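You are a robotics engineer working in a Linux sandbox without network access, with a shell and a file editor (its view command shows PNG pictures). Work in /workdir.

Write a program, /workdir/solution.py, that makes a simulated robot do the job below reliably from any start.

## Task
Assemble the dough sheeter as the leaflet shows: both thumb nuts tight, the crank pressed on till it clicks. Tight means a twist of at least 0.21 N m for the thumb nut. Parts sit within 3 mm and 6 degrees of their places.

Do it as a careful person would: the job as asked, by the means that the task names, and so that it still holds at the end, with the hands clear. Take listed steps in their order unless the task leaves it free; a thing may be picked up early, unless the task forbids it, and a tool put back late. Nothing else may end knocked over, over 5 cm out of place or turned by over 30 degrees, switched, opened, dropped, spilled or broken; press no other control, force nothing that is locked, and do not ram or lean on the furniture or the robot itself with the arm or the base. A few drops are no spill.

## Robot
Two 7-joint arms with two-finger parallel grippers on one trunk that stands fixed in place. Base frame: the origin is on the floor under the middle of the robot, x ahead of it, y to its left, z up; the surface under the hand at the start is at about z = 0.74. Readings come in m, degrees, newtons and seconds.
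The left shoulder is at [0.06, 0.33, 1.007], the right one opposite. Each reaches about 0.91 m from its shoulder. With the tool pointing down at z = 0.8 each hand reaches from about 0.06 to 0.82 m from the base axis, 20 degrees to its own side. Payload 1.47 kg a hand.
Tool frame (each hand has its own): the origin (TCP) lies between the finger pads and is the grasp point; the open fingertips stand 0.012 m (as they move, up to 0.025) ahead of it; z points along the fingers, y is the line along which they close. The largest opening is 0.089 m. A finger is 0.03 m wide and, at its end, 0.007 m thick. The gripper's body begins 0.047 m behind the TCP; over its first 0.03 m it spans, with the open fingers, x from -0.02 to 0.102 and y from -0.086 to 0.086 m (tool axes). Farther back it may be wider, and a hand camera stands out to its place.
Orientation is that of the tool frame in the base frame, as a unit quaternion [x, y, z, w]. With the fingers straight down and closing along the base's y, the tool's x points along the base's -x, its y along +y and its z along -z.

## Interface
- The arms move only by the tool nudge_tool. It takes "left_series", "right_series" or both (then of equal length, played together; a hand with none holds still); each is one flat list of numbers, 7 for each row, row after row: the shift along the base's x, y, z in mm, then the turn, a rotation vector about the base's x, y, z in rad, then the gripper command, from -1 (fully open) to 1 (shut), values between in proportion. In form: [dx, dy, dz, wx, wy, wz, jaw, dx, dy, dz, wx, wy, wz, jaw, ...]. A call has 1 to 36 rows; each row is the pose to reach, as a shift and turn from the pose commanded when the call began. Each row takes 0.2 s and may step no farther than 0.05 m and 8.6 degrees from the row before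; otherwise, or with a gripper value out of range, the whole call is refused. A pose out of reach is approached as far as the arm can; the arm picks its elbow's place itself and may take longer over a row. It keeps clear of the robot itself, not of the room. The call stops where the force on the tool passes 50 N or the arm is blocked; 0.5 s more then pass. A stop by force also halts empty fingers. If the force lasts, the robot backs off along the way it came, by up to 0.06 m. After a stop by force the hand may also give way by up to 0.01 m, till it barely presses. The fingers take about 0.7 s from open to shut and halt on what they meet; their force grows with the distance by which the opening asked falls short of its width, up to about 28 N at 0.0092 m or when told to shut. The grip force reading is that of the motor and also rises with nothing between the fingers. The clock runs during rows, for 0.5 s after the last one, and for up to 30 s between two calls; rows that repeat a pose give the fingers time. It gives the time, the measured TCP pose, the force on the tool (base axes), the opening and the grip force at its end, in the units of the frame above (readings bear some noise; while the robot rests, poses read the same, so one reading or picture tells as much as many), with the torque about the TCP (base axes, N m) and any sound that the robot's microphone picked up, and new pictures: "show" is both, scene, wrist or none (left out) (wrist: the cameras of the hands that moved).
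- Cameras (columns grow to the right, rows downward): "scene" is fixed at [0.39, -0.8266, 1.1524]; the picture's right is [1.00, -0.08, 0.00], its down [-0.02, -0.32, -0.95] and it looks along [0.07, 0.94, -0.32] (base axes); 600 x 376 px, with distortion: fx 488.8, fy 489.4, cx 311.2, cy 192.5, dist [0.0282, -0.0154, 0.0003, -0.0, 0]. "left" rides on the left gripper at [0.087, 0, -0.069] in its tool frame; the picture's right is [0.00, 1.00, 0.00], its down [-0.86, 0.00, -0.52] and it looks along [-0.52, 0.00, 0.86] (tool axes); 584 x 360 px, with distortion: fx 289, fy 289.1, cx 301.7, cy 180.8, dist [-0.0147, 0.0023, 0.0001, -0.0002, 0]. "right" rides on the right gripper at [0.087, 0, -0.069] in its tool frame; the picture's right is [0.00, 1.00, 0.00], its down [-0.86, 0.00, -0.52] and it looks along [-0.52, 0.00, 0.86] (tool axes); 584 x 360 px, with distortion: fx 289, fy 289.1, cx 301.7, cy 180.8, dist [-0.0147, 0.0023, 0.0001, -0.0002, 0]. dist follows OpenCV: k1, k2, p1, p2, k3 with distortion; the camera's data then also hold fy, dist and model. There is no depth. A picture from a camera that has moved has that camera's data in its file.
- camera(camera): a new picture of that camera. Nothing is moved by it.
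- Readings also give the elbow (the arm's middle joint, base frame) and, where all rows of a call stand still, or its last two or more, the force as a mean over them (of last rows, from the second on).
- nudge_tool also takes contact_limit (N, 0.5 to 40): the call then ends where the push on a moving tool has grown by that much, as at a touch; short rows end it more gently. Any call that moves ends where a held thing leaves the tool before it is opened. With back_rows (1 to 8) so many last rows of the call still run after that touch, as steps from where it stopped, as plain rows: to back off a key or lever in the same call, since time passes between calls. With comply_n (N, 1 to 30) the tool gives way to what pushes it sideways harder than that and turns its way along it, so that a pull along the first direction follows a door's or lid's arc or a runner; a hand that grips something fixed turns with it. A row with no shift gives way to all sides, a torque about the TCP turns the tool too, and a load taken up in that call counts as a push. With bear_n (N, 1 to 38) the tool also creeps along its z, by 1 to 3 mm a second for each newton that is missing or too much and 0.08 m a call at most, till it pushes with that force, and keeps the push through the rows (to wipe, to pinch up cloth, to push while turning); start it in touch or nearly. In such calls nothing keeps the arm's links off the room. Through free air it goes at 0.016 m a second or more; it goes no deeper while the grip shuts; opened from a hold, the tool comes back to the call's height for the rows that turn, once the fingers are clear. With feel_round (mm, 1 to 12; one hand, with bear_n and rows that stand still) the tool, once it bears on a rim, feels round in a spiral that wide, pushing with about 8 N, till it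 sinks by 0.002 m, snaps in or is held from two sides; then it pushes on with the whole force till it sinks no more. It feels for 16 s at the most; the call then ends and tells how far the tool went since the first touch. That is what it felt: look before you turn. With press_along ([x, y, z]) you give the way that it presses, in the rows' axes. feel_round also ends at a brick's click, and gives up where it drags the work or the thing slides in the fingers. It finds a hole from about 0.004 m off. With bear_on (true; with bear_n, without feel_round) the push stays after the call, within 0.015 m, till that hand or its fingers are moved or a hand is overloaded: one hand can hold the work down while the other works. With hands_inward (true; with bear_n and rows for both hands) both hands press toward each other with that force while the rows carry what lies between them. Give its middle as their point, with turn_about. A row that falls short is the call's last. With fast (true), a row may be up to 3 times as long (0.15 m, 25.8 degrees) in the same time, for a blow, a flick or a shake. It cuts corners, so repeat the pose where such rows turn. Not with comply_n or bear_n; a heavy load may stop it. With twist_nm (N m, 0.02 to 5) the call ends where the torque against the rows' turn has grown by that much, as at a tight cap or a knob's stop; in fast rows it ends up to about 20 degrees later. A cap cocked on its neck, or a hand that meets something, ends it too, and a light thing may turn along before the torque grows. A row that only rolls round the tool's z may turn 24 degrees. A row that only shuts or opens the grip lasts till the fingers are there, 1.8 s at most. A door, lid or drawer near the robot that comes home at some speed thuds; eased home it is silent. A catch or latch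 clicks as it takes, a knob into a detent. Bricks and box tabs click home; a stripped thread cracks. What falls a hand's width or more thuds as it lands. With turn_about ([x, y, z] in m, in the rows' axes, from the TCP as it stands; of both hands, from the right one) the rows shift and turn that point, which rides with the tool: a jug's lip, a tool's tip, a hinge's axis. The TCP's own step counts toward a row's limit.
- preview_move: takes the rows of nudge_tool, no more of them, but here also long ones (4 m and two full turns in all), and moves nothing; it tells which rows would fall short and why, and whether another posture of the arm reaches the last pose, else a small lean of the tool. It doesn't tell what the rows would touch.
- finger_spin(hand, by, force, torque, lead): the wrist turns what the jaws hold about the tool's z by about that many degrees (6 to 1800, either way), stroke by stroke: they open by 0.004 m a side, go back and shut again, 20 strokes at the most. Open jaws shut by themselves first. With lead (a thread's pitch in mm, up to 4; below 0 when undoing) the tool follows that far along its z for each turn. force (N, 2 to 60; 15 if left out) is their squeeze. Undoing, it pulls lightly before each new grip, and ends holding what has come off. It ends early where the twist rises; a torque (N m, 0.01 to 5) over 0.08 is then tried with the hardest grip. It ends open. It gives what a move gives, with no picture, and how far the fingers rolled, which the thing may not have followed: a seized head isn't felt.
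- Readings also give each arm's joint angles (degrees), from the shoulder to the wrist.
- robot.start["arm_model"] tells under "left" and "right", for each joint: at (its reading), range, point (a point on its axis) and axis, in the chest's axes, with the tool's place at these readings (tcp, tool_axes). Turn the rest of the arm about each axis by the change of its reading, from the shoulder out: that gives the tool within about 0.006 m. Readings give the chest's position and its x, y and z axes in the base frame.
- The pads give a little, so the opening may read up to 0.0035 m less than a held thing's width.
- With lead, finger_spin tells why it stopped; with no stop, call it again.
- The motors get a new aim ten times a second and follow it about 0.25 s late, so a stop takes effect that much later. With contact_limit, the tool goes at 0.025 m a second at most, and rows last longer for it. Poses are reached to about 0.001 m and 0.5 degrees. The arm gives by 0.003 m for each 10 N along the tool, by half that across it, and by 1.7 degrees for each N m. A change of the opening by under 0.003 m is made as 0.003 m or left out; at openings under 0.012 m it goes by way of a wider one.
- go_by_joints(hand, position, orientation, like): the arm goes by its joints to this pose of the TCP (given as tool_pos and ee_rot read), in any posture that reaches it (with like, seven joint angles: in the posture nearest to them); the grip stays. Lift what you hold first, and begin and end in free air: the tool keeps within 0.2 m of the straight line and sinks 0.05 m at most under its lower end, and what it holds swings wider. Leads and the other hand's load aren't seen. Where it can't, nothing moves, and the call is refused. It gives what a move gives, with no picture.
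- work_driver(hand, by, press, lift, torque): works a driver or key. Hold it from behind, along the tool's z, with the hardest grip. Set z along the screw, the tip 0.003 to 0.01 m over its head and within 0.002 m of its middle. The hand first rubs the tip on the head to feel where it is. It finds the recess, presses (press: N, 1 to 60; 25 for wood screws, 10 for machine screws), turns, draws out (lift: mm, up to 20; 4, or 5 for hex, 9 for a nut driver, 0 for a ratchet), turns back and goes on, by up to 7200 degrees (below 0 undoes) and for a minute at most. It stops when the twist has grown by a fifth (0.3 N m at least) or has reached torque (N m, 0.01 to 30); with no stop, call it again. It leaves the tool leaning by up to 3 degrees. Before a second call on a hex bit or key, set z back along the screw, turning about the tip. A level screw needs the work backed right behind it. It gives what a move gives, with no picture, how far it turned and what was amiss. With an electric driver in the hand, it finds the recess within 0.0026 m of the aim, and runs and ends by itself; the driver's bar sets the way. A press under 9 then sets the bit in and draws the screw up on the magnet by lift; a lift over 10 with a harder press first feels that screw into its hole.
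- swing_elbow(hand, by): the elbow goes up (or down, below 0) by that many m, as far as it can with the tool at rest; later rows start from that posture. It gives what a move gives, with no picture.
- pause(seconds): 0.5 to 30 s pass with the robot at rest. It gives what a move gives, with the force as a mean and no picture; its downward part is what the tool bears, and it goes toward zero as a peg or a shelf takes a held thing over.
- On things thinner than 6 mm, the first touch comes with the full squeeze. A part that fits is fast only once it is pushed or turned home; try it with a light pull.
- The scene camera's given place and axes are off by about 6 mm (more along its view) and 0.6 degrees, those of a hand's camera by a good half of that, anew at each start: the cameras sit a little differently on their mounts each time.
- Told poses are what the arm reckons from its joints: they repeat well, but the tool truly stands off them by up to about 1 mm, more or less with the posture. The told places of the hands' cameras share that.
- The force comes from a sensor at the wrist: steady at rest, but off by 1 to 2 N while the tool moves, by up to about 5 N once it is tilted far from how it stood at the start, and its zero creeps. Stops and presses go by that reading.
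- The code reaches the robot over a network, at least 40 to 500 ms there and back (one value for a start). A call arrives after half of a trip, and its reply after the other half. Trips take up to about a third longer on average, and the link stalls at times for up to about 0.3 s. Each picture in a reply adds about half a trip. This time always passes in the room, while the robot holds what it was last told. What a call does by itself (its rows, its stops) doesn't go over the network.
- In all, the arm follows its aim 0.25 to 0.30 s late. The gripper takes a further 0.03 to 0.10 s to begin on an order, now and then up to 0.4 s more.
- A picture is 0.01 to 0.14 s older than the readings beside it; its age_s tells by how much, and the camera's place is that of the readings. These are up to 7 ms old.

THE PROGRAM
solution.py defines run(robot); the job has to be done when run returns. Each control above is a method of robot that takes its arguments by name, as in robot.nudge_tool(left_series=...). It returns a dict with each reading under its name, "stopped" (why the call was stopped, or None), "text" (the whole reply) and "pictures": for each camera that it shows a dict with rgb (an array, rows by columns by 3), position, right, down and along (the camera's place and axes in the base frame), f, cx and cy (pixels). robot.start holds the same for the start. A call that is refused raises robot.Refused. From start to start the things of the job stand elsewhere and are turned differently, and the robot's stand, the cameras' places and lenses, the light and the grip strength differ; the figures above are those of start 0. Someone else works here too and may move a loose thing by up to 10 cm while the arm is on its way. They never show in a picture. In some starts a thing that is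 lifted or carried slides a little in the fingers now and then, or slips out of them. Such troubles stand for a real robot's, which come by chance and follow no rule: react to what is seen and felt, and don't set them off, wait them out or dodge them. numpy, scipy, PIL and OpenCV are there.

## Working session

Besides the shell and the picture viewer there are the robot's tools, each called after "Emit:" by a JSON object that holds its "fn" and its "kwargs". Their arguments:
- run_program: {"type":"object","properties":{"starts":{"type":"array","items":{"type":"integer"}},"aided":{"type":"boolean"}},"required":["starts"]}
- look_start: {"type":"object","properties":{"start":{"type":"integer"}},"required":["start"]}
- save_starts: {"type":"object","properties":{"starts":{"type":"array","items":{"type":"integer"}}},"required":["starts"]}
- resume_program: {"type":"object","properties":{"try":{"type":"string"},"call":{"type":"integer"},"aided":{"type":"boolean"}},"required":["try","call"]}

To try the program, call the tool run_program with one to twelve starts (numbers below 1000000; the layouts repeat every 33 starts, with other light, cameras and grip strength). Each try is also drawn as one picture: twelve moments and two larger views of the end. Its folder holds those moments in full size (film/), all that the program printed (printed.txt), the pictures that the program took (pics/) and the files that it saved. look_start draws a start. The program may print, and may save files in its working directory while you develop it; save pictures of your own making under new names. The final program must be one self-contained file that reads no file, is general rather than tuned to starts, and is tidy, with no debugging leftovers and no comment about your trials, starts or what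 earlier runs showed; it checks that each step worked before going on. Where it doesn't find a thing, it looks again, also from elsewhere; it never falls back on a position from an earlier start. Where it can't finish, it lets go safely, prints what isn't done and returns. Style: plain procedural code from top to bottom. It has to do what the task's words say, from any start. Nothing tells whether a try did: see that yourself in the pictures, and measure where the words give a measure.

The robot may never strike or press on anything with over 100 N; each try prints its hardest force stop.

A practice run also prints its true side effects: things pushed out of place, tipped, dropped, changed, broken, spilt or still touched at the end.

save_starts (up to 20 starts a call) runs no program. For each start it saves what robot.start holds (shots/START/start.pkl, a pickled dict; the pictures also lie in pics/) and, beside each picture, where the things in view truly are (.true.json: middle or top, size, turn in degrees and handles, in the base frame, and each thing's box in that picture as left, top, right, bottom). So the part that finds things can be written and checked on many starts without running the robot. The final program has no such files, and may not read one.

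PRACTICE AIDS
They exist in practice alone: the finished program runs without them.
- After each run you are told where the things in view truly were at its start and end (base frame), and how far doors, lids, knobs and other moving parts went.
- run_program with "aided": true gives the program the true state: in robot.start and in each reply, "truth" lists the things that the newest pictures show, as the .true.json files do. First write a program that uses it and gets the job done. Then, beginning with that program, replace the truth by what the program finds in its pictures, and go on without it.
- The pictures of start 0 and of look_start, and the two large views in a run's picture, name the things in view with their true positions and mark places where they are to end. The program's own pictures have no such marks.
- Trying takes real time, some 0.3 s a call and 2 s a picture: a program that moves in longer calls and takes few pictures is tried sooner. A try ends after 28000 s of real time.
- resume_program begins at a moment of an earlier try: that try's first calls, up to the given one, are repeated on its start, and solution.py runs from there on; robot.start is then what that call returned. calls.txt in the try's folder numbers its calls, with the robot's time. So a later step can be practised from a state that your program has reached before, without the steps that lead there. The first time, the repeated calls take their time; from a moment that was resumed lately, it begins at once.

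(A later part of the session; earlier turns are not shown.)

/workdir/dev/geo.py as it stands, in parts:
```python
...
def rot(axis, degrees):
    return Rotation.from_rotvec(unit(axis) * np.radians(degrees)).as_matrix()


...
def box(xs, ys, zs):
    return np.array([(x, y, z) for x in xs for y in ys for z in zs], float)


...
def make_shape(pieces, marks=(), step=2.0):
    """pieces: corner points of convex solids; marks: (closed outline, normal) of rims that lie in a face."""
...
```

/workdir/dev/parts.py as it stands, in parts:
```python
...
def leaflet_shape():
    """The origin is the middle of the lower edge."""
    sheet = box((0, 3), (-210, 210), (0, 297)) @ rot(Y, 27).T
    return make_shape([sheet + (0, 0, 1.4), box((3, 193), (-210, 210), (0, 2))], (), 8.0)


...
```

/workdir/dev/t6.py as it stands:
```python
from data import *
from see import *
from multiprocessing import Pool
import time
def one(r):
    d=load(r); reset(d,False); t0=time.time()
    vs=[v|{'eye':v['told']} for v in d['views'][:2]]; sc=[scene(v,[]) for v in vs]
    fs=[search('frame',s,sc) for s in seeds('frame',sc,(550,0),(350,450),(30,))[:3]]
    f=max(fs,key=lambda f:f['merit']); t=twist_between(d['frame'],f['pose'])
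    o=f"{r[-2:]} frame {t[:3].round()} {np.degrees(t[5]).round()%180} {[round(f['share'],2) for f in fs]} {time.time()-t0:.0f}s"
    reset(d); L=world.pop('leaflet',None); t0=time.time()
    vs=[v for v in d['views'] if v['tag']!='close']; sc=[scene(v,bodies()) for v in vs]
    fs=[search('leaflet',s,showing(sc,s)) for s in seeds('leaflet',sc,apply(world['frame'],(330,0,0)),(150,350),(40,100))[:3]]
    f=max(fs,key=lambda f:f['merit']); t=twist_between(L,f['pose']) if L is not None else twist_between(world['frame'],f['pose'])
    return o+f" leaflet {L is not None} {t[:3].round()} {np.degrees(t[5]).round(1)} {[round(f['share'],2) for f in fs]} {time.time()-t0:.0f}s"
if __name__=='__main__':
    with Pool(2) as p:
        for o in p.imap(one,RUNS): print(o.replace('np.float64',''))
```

View /workdir/tmp/l.png

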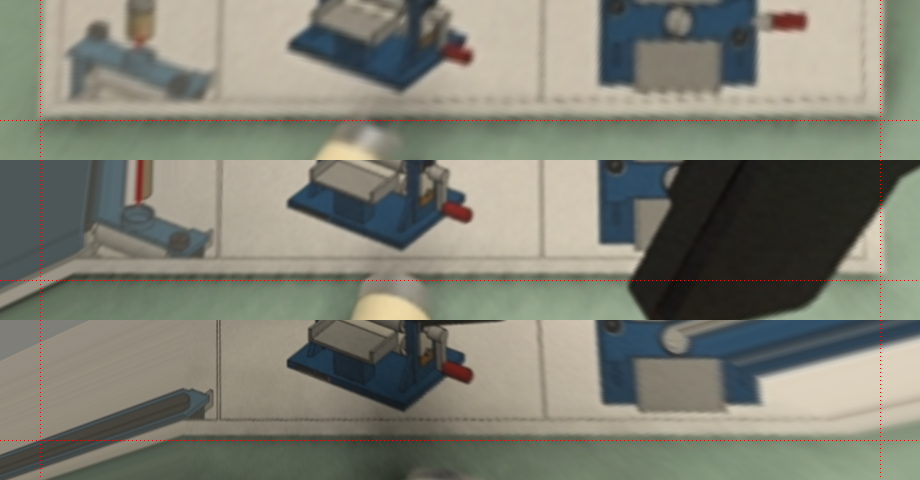

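```bash
cd /workdir/dev; python3 - <<'E'
s=open('parts.py').read()
s=s.replace('''    return make_shape([sheet + (0, 0, 1.4), box((3, 193), (-210, 210), (0, 2))], (), 8.0)''','''    border = np.array([(0, y, z) for y, z in ((-200, 10), (200, 10), (200, 287), (-200, 287))]) @ rot(Y, 27).T
    return make_shape([sheet + 1.5 * Z, box((3, 193), (-210, 210), (0, 2))], [(border + 1.5 * Z, rot(Y, 27) @ -X)], 8.0)''')
open('parts.py','w').write(s)
E
export OMP_NUM_THREADS=1 OPENBLAS_NUM_THREADS=1; python3 t6.py | cut -d' ' -f1,8-30 | sed 's/.*leaflet//' | cut -c1-32 | tr '\n' ';'; ls old; grep -l brace old/*.py; cat $(grep -l "brace" old/*.py | tail -1) | cut -c1-230 | tail -42
```

```text
 False [240.  67. -12.] -15.8 [(; True [ 1. -1.  0.] -0.6 [(0.64); False [245. -33. -13.] 15.9 [(0; True [ 4. -1.  1.] 1.1 [(0.63)]; True [2. 0. 1.] -0.0 [(0.65)] 4; True [ 1. -0. -1.] 0.1 [(0.66),; True [2. 1. 1.] -0.4 [(0.67), (; True [ 4.  1. -0.] -0.1 [(0.66); True [ 1. -2.  2.] 1.1 [(0.64),; True [3. 1. 1.] -0.4 [(0.64), (; True [1. 1. 1.] 0.2 [(0.68), (0; True [ 2. -1.  2.] 0.1 [(0.7)] ; False [236. -32. -12.] -7.3 [(0; True [ 2.  1. -0.] 0.1 [(0.65)];arm.py
b2.py
b3.py
e1.py
e2.py
e3.py
e4.py
fit.py
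flag.py
g1.py
geo.py
m48.py
parts.py
t1.py
t2.py
t3.py
x2.py
x3.py
x4.py
x4r.py
x5.py
old/x5.py
    G=inverse(T)@grip_pose(apply(T,(0,-18.2,-27.5))+(0,0,-7),0,0,11)
    pick(h,name,T,G,11,extra=12)
    goal=pose((0,-121.5,98),rot(Y,-90))
    to=hover(h,name,goal,8,way=-Y)
    r=move(h,shifted(to,Y*25),step=3,contact_limit=5); state('crank in',h,r); log('  left',tw(to,arms[h]['tool']))
    snap(h,'crank in'); to=arms[h]['aim']
    o='left'; arms[o]['asked']=0
    B=arms[o]['frame']@grip_pose((0,100+15.5+5,116),-90,0,0)
    
    B=max([B,B@pose(turn=rot(Z,180))],key=lambda T:postures(o,T)[1][0])
    travel(o,B,1000,rest=1)
    r=move(o,shifted(B,-Y*12),step=2,contact_limit=5); state('brace',o,r); log(tw(B,arms[o]['tool']))
    snap(o,'brace')
    if HELD:
        for lim in (22,26,30,35):
            r=move(h,shifted(arms[h]['aim'],Y*16),step=1,contact_limit=lim); state('crank press',h,r); log('  left',lim,tw(to,arms[h]['tool'])); state('   brace',o)
            if 'click' in r['text']: break
            move(h,to)
        snap(h,'crank pressed')
    r=set_jaws(h,20); state('open',h,r)
    move(h,shifted(arms[h]['aim'],(0,0,50)),step=15,rest=3); snap(h,'crank done')
    note(robot.pause(seconds=5)); snap(h,'crank later')
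    if not HELD:
        arms[h]['asked']=0
        P=arms[h]['frame']@grip_pose((0,-131-15.5-10,92),90,0,0)
        P=max([P,P@pose(turn=rot(Z,180))],key=lambda T:postures(h,T)[1][0])
        travel(h,P,950,rest=1); snap(h,'before push')
        r=move(h,shifted(P,Y*20),step=2,contact_limit=4); state('touch',h,r); log(tw(P,arms[h]['tool']))
        to=arms[h]['aim']
        for lim in (14,18,22,26,30,35):
            r=move(h,shifted(arms[h]['aim'],Y*16),step=1,contact_limit=lim); state('crank press',h,r); log('  left',lim,tw(to,arms[h]['tool'])); state('   brace',o)
            if 'click' in r['text']: break
            move(h,to)
        snap(h,'crank pressed')
        move(h,P); move(h,shifted(P,Z*50),rest=2); snap(h,'pushed')
    move(o,shifted(B,Y*5)); park(o)
    name='flour duster'
    pick(h,name,pose((525,-117,780.5)),grip_pose((0,0,10),-90,0,37),37)
    put(h,name,pose((0,0,131.5+28.5)),25,37)
    for turn,p in ((60,70),(0,60),(100,50)):
        travel(h,looking_at(np.array((475,0,850)),turn,p,230),1020,rest=1); snap(h,'end')
    park(h)
```

```bash
cd /workdir/dev && ls -la && wc -l *.py && cat geo.py parts.py
```

```text
total 160
drwxr-xr-x 3 agent agent  4096 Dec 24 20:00 .
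drwxr-xr-x 8 agent agent  4096 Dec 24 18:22 ..
-rw-r--r-- 1 agent agent  7455 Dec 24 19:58 arm.py
-rw-r--r-- 1 agent agent   273 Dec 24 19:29 build.py
-rw-r--r-- 1 agent agent  3866 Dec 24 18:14 bundle.py
-rw-r--r-- 1 agent agent  2265 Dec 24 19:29 c1.py
-rw-r--r-- 1 agent agent  1807 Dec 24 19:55 c2.py
-rw-r--r-- 1 agent agent  2858 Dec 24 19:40 col.py
-rw-r--r-- 1 agent agent  3101 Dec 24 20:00 data.py
-rw-r--r-- 1 agent agent  1504 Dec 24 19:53 dbg.py
-rw-r--r-- 1 agent agent  2513 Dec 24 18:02 explib.py
-rw-r--r-- 1 agent agent  3793 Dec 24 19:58 fit.py
-rw-r--r-- 1 agent agent 11633 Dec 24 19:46 geo.py
-rw-r--r-- 1 agent agent  1249 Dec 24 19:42 gm.py
-rw-r--r-- 1 agent agent   609 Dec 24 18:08 mont.py
drwxr-xr-x 2 agent agent  4096 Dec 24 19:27 old
-rw-r--r-- 1 agent agent  8193 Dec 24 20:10 parts.py
-rw-r--r-- 1 agent agent  9142 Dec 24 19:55 room.py
-rw-r--r-- 1 agent agent 18608 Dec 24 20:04 see.py
-rw-r--r-- 1 agent agent  2750 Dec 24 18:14 shapes0.py
-rw-r--r-- 1 agent agent   702 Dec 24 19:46 t1.py
-rw-r--r-- 1 agent agent   962 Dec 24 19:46 t2.py
-rw-r--r-- 1 agent agent   760 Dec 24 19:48 t3.py
-rw-r--r-- 1 agent agent  1976 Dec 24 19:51 t4.py
-rw-r--r-- 1 agent agent  1032 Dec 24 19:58 t5.py
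-rw-r--r-- 1 agent agent  1177 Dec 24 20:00 t6.py
-rw-r--r-- 1 agent agent  1694 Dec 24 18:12 tools.py
-rw-r--r-- 1 agent agent   591 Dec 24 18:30 v1.py
-rw-r--r-- 1 agent agent  3856 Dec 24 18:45 x1.py
  153 arm.py
    7 build.py
   69 bundle.py
   41 c1.py
   28 c2.py
   46 col.py
   62 data.py
   26 dbg.py
   56 explib.py
   66 fit.py
  260 geo.py
   20 gm.py
   12 mont.py
  156 parts.py
  186 room.py
  308 see.py
   52 shapes0.py
   13 t1.py
   18 t2.py
   16 t3.py
   26 t4.py
   21 t5.py
   18 t6.py
   31 tools.py
   15 v1.py
   71 x1.py
 1777 total
import functools

import cv2
import numpy as np
from scipy.optimize import least_squares
from scipy.spatial import ConvexHull, cKDTree
from scipy.spatial.transform import Rotation

# ----------------------------------------------------------------------------------------------------------------
# Poses (4 x 4 matrices, lengths in mm)
# ----------------------------------------------------------------------------------------------------------------

X, Y, Z = np.eye(3)


def pose(place=(0, 0, 0), turn=np.eye(3)):
    T = np.eye(4)
    T[:3, :3], T[:3, 3] = turn, place
    return T


def rot(axis, degrees):
    return Rotation.from_rotvec(unit(axis) * np.radians(degrees)).as_matrix()


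def unit(v):
    v = np.asarray(v, float)
    return v / np.maximum(np.linalg.norm(v, axis=-1, keepdims=True), 1e-12)


def inverse(T):
    return pose(-T[:3, :3].T @ T[:3, 3], T[:3, :3].T)


def apply(T, points):
    return np.asarray(points, float) @ T[:3, :3].T + T[:3, 3]


def apply_each(poses, points):
    """The points under each of many poses: poses by points by 3."""
    return points @ poses[:, :3, :3].transpose(0, 2, 1) + poses[:, None, :3, 3]


def shifted(T, by):
    return pose(T[:3, 3] + by, T[:3, :3])


def rotvec(turn):
    return Rotation.from_matrix(turn).as_rotvec()


def twisted(T, twist):
    """T shifted by twist[:3] and turned about its own origin by the rotation vector twist[3:]."""
    return pose(T[:3, 3] + twist[:3], Rotation.from_rotvec(twist[3:]).as_matrix() @ T[:3, :3])


def twist_between(A, B):
    return np.r_[B[:3, 3] - A[:3, 3], rotvec(B[:3, :3] @ A[:3, :3].T)]


def apart(A, B):
    """Distance in mm and angle in degrees between two poses."""
    twist = twist_between(A, B)
    return np.linalg.norm(twist[:3]), np.degrees(np.linalg.norm(twist[3:]))


def swing(a, b):
    """The shortest turn that takes direction a to direction b."""
    a, b = unit(a), unit(b)
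    axis = np.cross(a, b)
    if np.linalg.norm(axis) < 1e-8:
        axis = np.cross(a, X if abs(a[0]) < 0.9 else Y)
    return rot(axis, np.degrees(np.arccos(np.clip(a @ b, -1, 1))))


# ----------------------------------------------------------------------------------------------------------------
# Shapes: unions of convex pieces, with points along their edges for fitting them to pictures
# ----------------------------------------------------------------------------------------------------------------

def box(xs, ys, zs):
    return np.array([(x, y, z) for x in xs for y in ys for z in zs], float)


def circle(radius, z, at=(0, 0), sides=32):
    a = (np.arange(sides) + 0.5) * 2 * np.pi / sides
    return np.c_[at[0] + radius * np.cos(a), at[1] + radius * np.sin(a), np.full(sides, z)]


def lathe(profile, at=(0, 0), sides=32):
    return np.vstack([circle(radius, z, at, sides) for radius, z in profile])


def rectangle(half_x, half_y, z, at=(0, 0)):
    return np.array([(at[0] + i * half_x, at[1] + j * half_y, z) for i, j in ((1, 1), (-1, 1), (-1, -1), (1, -1))])


def along_line(a, b, step):
    count = max(1, round(np.linalg.norm(b - a) / step))
    return a + np.outer((np.arange(count) + 0.5) / count, b - a)


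def skin(pieces, step):
    """Points about a step apart on the faces and edges of convex pieces."""
    points = []
    for piece in pieces:
        for a, b, c in piece[ConvexHull(piece).simplices]:
            a, b, c = min(((a, b, c), (b, c, a), (c, a, b)), key=lambda t: np.linalg.norm(t[1] - t[2]))
            for share in np.linspace(0, 1, 2 + int(2 * max(np.linalg.norm(b - a), np.linalg.norm(c - a)) / step)):
                p, q = a + share * (b - a), a + share * (c - a)
                points.append(np.linspace(p, q, 2 + int(2 * np.linalg.norm(q - p) / step)))
    points = np.vstack([*pieces, *points])
    first = np.unique(np.round(points / step), axis=0, return_index=True)[1]
    return np.vstack([points[first], *[piece for piece in pieces if len(piece) <= 16]])


def depth_outside(shape, points):
    """How far points (in the shape's axes) lie outside it; negative inside."""
    heights = points @ shape["planes"][:, :3].T + shape["planes"][:, 3]
    return np.maximum.reduceat(heights, shape["starts"], axis=1).min(axis=1)


def make_shape(pieces, marks=(), step=2.0):
    """pieces: corner points of convex solids; marks: (closed outline, normal) of rims that lie in a face."""
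    planes, starts, edges = [], [], []
    for piece in pieces:
        hull = ConvexHull(piece)
        starts.append(len(planes))
        planes += list(np.unique(hull.equations.round(5) + 0.0, axis=0))
        for i, others in enumerate(hull.neighbors):
            for k, j in enumerate(others):
                n, m = hull.equations[i, :3], hull.equations[j, :3]
                if i < j and n @ m < 0.99999:
                    a, b = piece[np.delete(hull.simplices[i], k)]
                    edges += [(p, unit(b - a), n, m) for p in along_line(a, b, step)]
    shape = {"planes": np.array(planes), "starts": np.array(starts)}
    edges = np.array(edges)
    point, way, n = edges[:, 0], edges[:, 1], edges[:, 2]
    angles = (np.arange(36) + 0.5) * np.pi / 18
    filled = np.mean([depth_outside(shape, point + 0.2 * (np.cos(a) * n + np.sin(a) * np.cross(way, n))) < 1e-4
                      for a in angles], axis=0)
    rounded = (edges[:, 2] * edges[:, 3]).sum(axis=1) > 0.92
    keep = np.where(rounded, filled < 0.52, (abs(filled - 0.5) > 0.1) & (filled < 0.9))
    twins = cKDTree(point).query_pairs(0.05, output_type="ndarray")
    keep[twins[keep[twins[:, 0]], 1]] = False
    edges, rounded = edges[keep], rounded[keep]
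    for outline, normal in marks:
        rim = [(p, unit(b - a), normal, normal) for a, b in zip(outline, np.roll(outline, 1, axis=0))
               for p in along_line(a, b, step)]
        edges, rounded = np.concatenate([edges, rim]), np.r_[rounded, np.zeros(len(rim), bool)]
    corners = np.vstack(pieces)
    corners = corners[ConvexHull(corners).vertices]
    shape.update(edges=edges, rounded=rounded, corners=corners, pieces=pieces, step=step,
                 radius=np.linalg.norm(corners, axis=1).max())
    return shape


def ray_hits(shape, eye, points):
    """For the rays from eye to points (shape's axes): the share of the way at which each enters each piece."""
    planes, starts = shape["planes"].astype(np.float32), shape["starts"]
    at_eye = (planes[:, :3] @ eye + planes[:, 3] + 0.08).astype(np.float32)
    fall = (eye - points).astype(np.float32) @ planes[:, :3].T
    share = at_eye / np.where(abs(fall) < 1e-6, np.float32(1e-6), fall)
    enter = np.maximum.reduceat(np.where(fall > -1e-6, share, -np.inf), starts, axis=1)
    leave = np.minimum.reduceat(np.where(fall > -1e-6, np.inf, share), starts, axis=1)
    return np.where((enter < leave) & (leave > 0), enter, np.inf)


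def hidden(eye, points, bodies):
    """Which points are covered, seen from eye, by the bodies (pairs of shape and pose)."""
    covered = np.zeros(len(points), bool)
    ways = unit(points - eye)
    for shape, T in bodies:
        centre = T[:3, 3] - eye
        near = ~covered & (centre @ centre - (ways @ centre) ** 2 < shape["radius"] ** 2)
        if near.any():
            back = inverse(T)
            covered[near] = ray_hits(shape, apply(back, eye), apply(back, points[near])).min(axis=1) < 1
    return covered


# ----------------------------------------------------------------------------------------------------------------
# Pictures and the fitting of shapes to their edges
# ----------------------------------------------------------------------------------------------------------------

def make_view(picture):
    """A picture freed of its distortion, with its camera's told pose."""
    K = np.array([[picture["f"], 0, picture["cx"]], [0, picture.get("fy", picture["f"]), picture["cy"]], [0, 0, 1]])
    height, width = picture["rgb"].shape[:2]
    maps = cv2.initUndistortRectifyMap(K, np.array(picture.get("dist", np.zeros(5)), float), None, K,
                                       (width, height), cv2.CV_32FC1)
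    image = cv2.remap(picture["rgb"].astype(np.float32), *maps, cv2.INTER_CUBIC, borderMode=cv2.BORDER_REPLICATE)
    axes = Rotation.from_matrix(np.c_[picture["right"], picture["down"], picture["along"]]).as_matrix()
    return {"image": cv2.GaussianBlur(np.clip(image, 0, 255), (0, 0), 0.6), "K": K,
            "eye": pose(1000 * np.array(picture["position"]), axes)}


def project(view, points):
    local = (points - view["eye"][:3, 3]) @ view["eye"][:3, :3]
    depth = np.maximum(local[..., 2], 1e-3)
    return local[..., :2] / depth[..., None] * view["K"].diagonal()[:2] + view["K"][:2, 2], depth


def rays(view, pixels):
    flat = (np.asarray(pixels, float) - view["K"][:2, 2]) / view["K"].diagonal()[:2]
    return np.concatenate([flat, np.ones_like(flat[..., :1])], axis=-1) @ view["eye"][:3, :3].T


def on_level(view, pixels, z):
    ways, eye = rays(view, pixels), view["eye"][:3, 3]
    return eye + ways * (z - eye[2]) / np.minimum(ways[..., 2:], -1e-3)


def in_picture(view, pixels, rim=4):
    size = np.array(view["image"].shape[1::-1])
    return ((pixels > rim) & (pixels < size - 1 - rim)).all(axis=-1)


def sample(image, pixels):
    pixels = pixels.astype(np.float32)
    return cv2.remap(image, pixels[..., 0], pixels[..., 1], cv2.INTER_LINEAR, borderMode=cv2.BORDER_REPLICATE)


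def seen_edges(view, shape, T, others=()):
    """Indices of the shape's edge points that show in the view."""
    eye, edges = view["eye"][:3, 3], shape["edges"]
    to_eye = apply(inverse(T), eye) - edges[:, 0]
    facing = np.einsum("nk,nfk->nf", to_eye, edges[:, 2:]) > 0
    points = apply(T, edges[:, 0])
    pixels, depth = project(view, points)
    good = np.where(shape["rounded"], facing[:, 0] != facing[:, 1], True) & in_picture(view, pixels) & (depth > 20)
    good &= abs((unit(to_eye) * edges[:, 1]).sum(axis=1)) < 0.95
    index = np.flatnonzero(good)
    index = index[~hidden(eye, points[index], [(shape, T), *others])]
    if "covered" in view:
        column, row = pixels[index].round().astype(int).T
        index = index[~view["covered"][row, column]]
    return index


def edge_offsets(view, shape, T, index, reach):
    """For edge points: their places, the pixels gained per mm of shift, how far the picture's edge is, its worth."""
    points = apply(T, shape["edges"][index, 0])
    pixels, depth = project(view, points)
    tangent = unit(project(view, points + 0.1 * shape["edges"][index, 1] @ T[:3, :3].T)[0] - pixels)
    normal = tangent[:, ::-1] * (-1, 1)
    steps = np.arange(-np.ceil(reach) - 1.5, np.ceil(reach) + 1.6, 0.5)
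    line = pixels[:, None] + steps[:, None] * normal[:, None]
    profile = sum(sample(view["image"], line + side * tangent[:, None]) for side in (-1, 0, 1)) / 3
    slope = np.linalg.norm(profile[:, 2:] - profile[:, :-2], axis=2)
    noise = 1.5 + 0.035 * profile[:, 1:-1].mean(axis=2)
    strength = (slope ** 2 / (slope ** 2 + (2 * noise) ** 2))[:, 1:-1]
    peak = (slope[:, 1:-1] >= slope[:, 2:]) & (slope[:, 1:-1] > slope[:, :-2])
    merit = peak * strength * np.exp(-(steps[2:-2] / reach) ** 2)
    best, each = merit.argmax(axis=1), np.arange(len(index))
    before, top, after = (slope[each, best + k] for k in range(3))
    offset = steps[best + 2] + 0.25 * (after - before) / np.maximum(2 * top - before - after, 1e-6) * peak[each, best]
    scaled = normal * view["K"].diagonal()[:2]
    flat = (pixels - view["K"][:2, 2]) / view["K"].diagonal()[:2]
    gain = np.c_[scaled, -(scaled * flat).sum(axis=1)] / depth[:, None] @ view["eye"][:3, :3].T
    return points, gain, offset, (peak * strength)[each, best]
from geo import *

# ----------------------------------------------------------------------------------------------------------------
# The kit. Each part's axes are those of the frame once it is mounted: x across the rollers, y along them, z up.
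# ----------------------------------------------------------------------------------------------------------------

POST_Y, POST_TOP, SILL, STUD_X, STUD_TOP = 85.0, 123.0, 40.0, 20.5, 147.0
SOCKET_X, SOCKET_TOP, BRIDGE_THICK, BOARD_THICK = 59.5, 69.0, 8.0, 12.0
LYING = rot(X, -90)


def frame_shape():
    pieces, marks = [box((-84.3, 84.3), (-107.5, 107.5), (3, 13.8))], []
    for side in (-1, 1):
        y, x = POST_Y * side, SOCKET_X * side
        pieces.append(box((-28.2, 28.2), (y - 6.5, y + 6.5), (13.8, SILL)))
        for end in (-1, 1):
            pieces.append(box((12.9 * end, 28.2 * end), (y - 6.5, y + 6.5), (SILL, POST_TOP)))
            pieces.append(np.array([(a * end, y + b, c) for b in (-3.6, 3.6)
                                    for a, c in ((28.2, 13.8), (57.7, 13.8), (28.2, 59))]))
        pieces.append(lathe([(2.8, POST_TOP), (2.8, STUD_TOP - 1.5), (2, STUD_TOP - 0.5)], (STUD_X * side, y), 20))
        pieces.append(box((x - 14.8, x + 14.8), (-26.8, 26.8), (13.8, SOCKET_TOP)))
        marks.append((rectangle(8.8, 20.8, SOCKET_TOP, (x, 0)), Z))
    return make_shape(pieces, marks, 3.5)


def bearing_shape(height, groove_above, groove_below):
    top, pieces = height / 2, []
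    angles = np.radians(np.linspace(-90, 90, 9))
    for pair in zip(angles[:-1], angles[1:]):
        pieces.append(np.array([(5.3 * np.sin(a), y, z) for a in pair for y in (-11.5, 11.5) for z in (
            top - 5.3 * groove_above * np.cos(a), 5.3 * groove_below * np.cos(a) - top)]))
    for end in (-1, 1):
        pieces.append(box((5.3 * end, 12 * end), (-11.5, 11.5), (-top, top)))
        pieces += [box((12 * end, 17 * end), (7.4 * side, 11.5 * side), (-top, top)) for side in (-1, 1)]
    return make_shape(pieces, (), 2.0)


def roller_shape(with_pin):
    profiles = [[(18, -58.8), (18, 58.8)], [(7, -70), (7, 70)], [(4.2, -106 if with_pin else -100), (4.2, 100)]]
    profiles += [[(3, -121.5), (3, -106)]] * with_pin
    return make_shape([lathe(p, sides=40 if p[0][0] > 10 else 20) @ LYING.T for p in profiles], (), 4.0)


def plate_shape():
    walls = [box((-34.8, 34.8), (55.8 * side, 59.7 * side), (4.3, 21.3)) for side in (-1, 1)]
    return make_shape([box((-34.8, 34.8), (-59.7, 59.7), (0, 4.3)), box((-8, 8), (-20, 20), (-14, 0)), *walls], (), 3.5)


def bridge_shape():
    pieces = [box((-23, 23), (-70, 70), (0, BRIDGE_THICK)), lathe([(23, BRIDGE_THICK), (23, 20.8)], sides=40)]
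    marks = [(circle(18.7, 20.8, sides=40), Z)]
    for side in (-1, 1):
        pieces.append(box((-29, 29), (70 * side, 100 * side), (0, BRIDGE_THICK)))
        marks.append((circle(3.7, BRIDGE_THICK, (STUD_X * side, POST_Y * side), 16), Z))
    return make_shape(pieces, marks, 3.5)


def nut_shape():
    pieces = [lathe([(13.6, -3.2), (13.6, 8)]), lathe([(7.9, -8.5), (7.9, -3.2)], sides=24)]
    return make_shape(pieces, [(circle(3.2, 8, sides=12), Z), (circle(3.2, -8.5, sides=12), -Z)], 2.5)


def duster_shape():
    return make_shape([lathe([(18, -28.5), (18, 14.7)]), lathe([(18.7, 14.7), (18.7, 23.7), (14.2, 28.2)])], (), 3.5)


def crank_shape():
    """The origin is the mouth of the bore; the arm hangs down."""
    grip = lathe([(8, -70), (11, -66.5), (11, -26), (8, -22.5)], (0, 55)) @ LYING.T
    pieces = [lathe([(11, -23.7), (11, 0)]) @ LYING.T, box((-6.3, 6.3), (-22.5, -12.3), (-60, 0)), grip]
    return make_shape(pieces, [(circle(4.2, 0, sides=12) @ LYING.T, Y)], 2.5)


def board_shape():
    """The board that the frame is fixed to, with the wooden rests for rollers, bridge and plates."""
    pieces = [box((-180, 130), (-420, 420), (-BOARD_THICK, 0))]
    pieces += [box((x - 11, x + 11), (y - 5, y + 5), (0, 29)) for x in (19, 89) for y in (198, 362)]
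    pieces += [box((71, 115), (y - 4, y + 4), (0, 8)) for y in (-350, -250)]
    pieces += [box((x - 15, x + 15), (-367, -313), (0, 16)) for x in (0, -105)]
    return make_shape(pieces, (), 6.0)


def leaflet_shape():
    """The origin is the middle of the lower edge."""
    sheet = box((0, 3), (-210, 210), (0, 297)) @ rot(Y, 27).T
    border = np.array([(0, y, z) for y, z in ((-200, 10), (200, 10), (200, 287), (-200, 287))]) @ rot(Y, 27).T
    return make_shape([sheet + 1.5 * Z, box((3, 193), (-210, 210), (0, 2))], [(border + 1.5 * Z, rot(Y, 27) @ -X)], 8.0)


SHAPES = {
    "frame": frame_shape(), "bottom bearing": bearing_shape(18, 1, 0), "middle bearing": bearing_shape(40, 1, 1),
    "top bearing": bearing_shape(25, 0, 1), "white roller": roller_shape(False), "steel roller": roller_shape(True),
    "feed plate": plate_shape(), "top bridge": bridge_shape(), "thumb nut": nut_shape(),
    "flour duster": duster_shape(), "crank handle": crank_shape(),
    "column": make_shape([lathe([(62, 0), (62, 330)], sides=12)], (), 50.0),
    "board": board_shape(), "leaflet": leaflet_shape(),
}
SHAPES = {name: shape | {"name": name} for name, shape in SHAPES.items()}
# The colours of each shape's pieces; the last one goes for the rest.
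PAINT = {
    "frame": ["blue"], "bottom bearing": ["brass"], "middle bearing": ["white"], "top bearing": ["dark"],
    "white roller": ["white", "steel"], "steel roller": ["steel"], "feed plate": ["steel"], "top bridge": ["blue"],
    "thumb nut": ["dark"], "flour duster": ["flour", "steel"], "crank handle": ["steel", "steel", "red"],
    "column": ["white"], "board": ["wood"], "leaflet": ["print"],
}
# The directions that can point down when a part lies on a flat top.
RESTS = {name: [-Z] for name in SHAPES} | {name: [-Z, Z, X, -X, Y, -Y] for name in SHAPES if "bearing" in name} | {
    "thumb nut": [-Z, Z, X], "flour duster": [-Z, Z, X], "crank handle": [X, -X]}
# Turns after which a part looks nearly the same.
LOOKALIKES = {"bottom bearing": [pose(turn=rot(X, 180))], "top bearing": [pose(turn=rot(X, 180))],
              "thumb nut": [pose((0, 0, z), rot(X, 180)) for z in (0, 4.8)], "steel roller": [pose(turn=rot(Z, 180))],
              "flour duster": [pose((0, 0, z), rot(X, 180)) for z in (0, -13.8)]}

# ----------------------------------------------------------------------------------------------------------------
# The hand, in tool axes
# ----------------------------------------------------------------------------------------------------------------

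OPEN, PAD_HALF, PAD_LENGTH = 89.0, 15.5, 38.0
CAMERA = pose((87, 0, -69), np.c_[Y, unit((-0.8554, 0, -0.518)), unit((-0.518, 0, 0.8554))])
DOWN = np.diag([-1.0, 1.0, -1.0])


def fingertip(opening):
    """How far the fingertips stand ahead of the TCP."""
    return 55 * np.sqrt(1 - (0.6448 - (OPEN - opening) / 110) ** 2) - 30


def finger_pieces(opening):
    y, tip, pieces = opening / 2, fingertip(opening), []
    for side in (-1, 1):
        pieces.append(box((-PAD_HALF, PAD_HALF), (y * side, (y + 7) * side), (tip - PAD_LENGTH, tip)))
        pieces.append(box((-9, 9), ((y + 6) * side, (y + 13) * side), (tip - 40, tip - 10)))
        pieces.append(np.array([(x, b * side, c) for x in (-14, 14) for b, c in (
            (y + 2, tip - 38), (y + 17, tip - 38), (y + 17, tip - 50), (28, -72), (13, -72))]))
        pieces.append(np.array([(x, b * side, c) for x in (-8, 8) for b, c in (
            (y + 15, tip - 39), (y + 42, tip - 64), (y + 42, tip - 80), (40, -88), (y + 10, tip - 50))]))
    return pieces


BODY_PIECES = [
    np.vstack([rectangle(22, 45, -47), rectangle(33, 50, -90), rectangle(38, 48, -155)]),
    box((-58, -30), (-17, 17), (-120, -82)),
    np.array([(x, y, z) for y in (-13, 13) for x, z in ((98, -65), (112, -85), (90, -99), (72, -78))]),
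    np.array([(x, y, z) for y in (-6, 6) for x, z in ((80, -84), (86, -95), (35, -114), (35, -128))]),
    lathe([(42, -155), (52, -170), (55, -295)], sides=10),
]


@functools.cache
def finger_points(opening):
    pieces = finger_pieces(opening)
    return np.vstack([skin(pieces[0::4], 3.5), skin([p for k, p in enumerate(pieces) if k % 4], 6.0)])


BODY_POINTS = np.vstack([skin(BODY_PIECES[:-1], 9.0), skin(BODY_PIECES[-1:], 18.0)])
```

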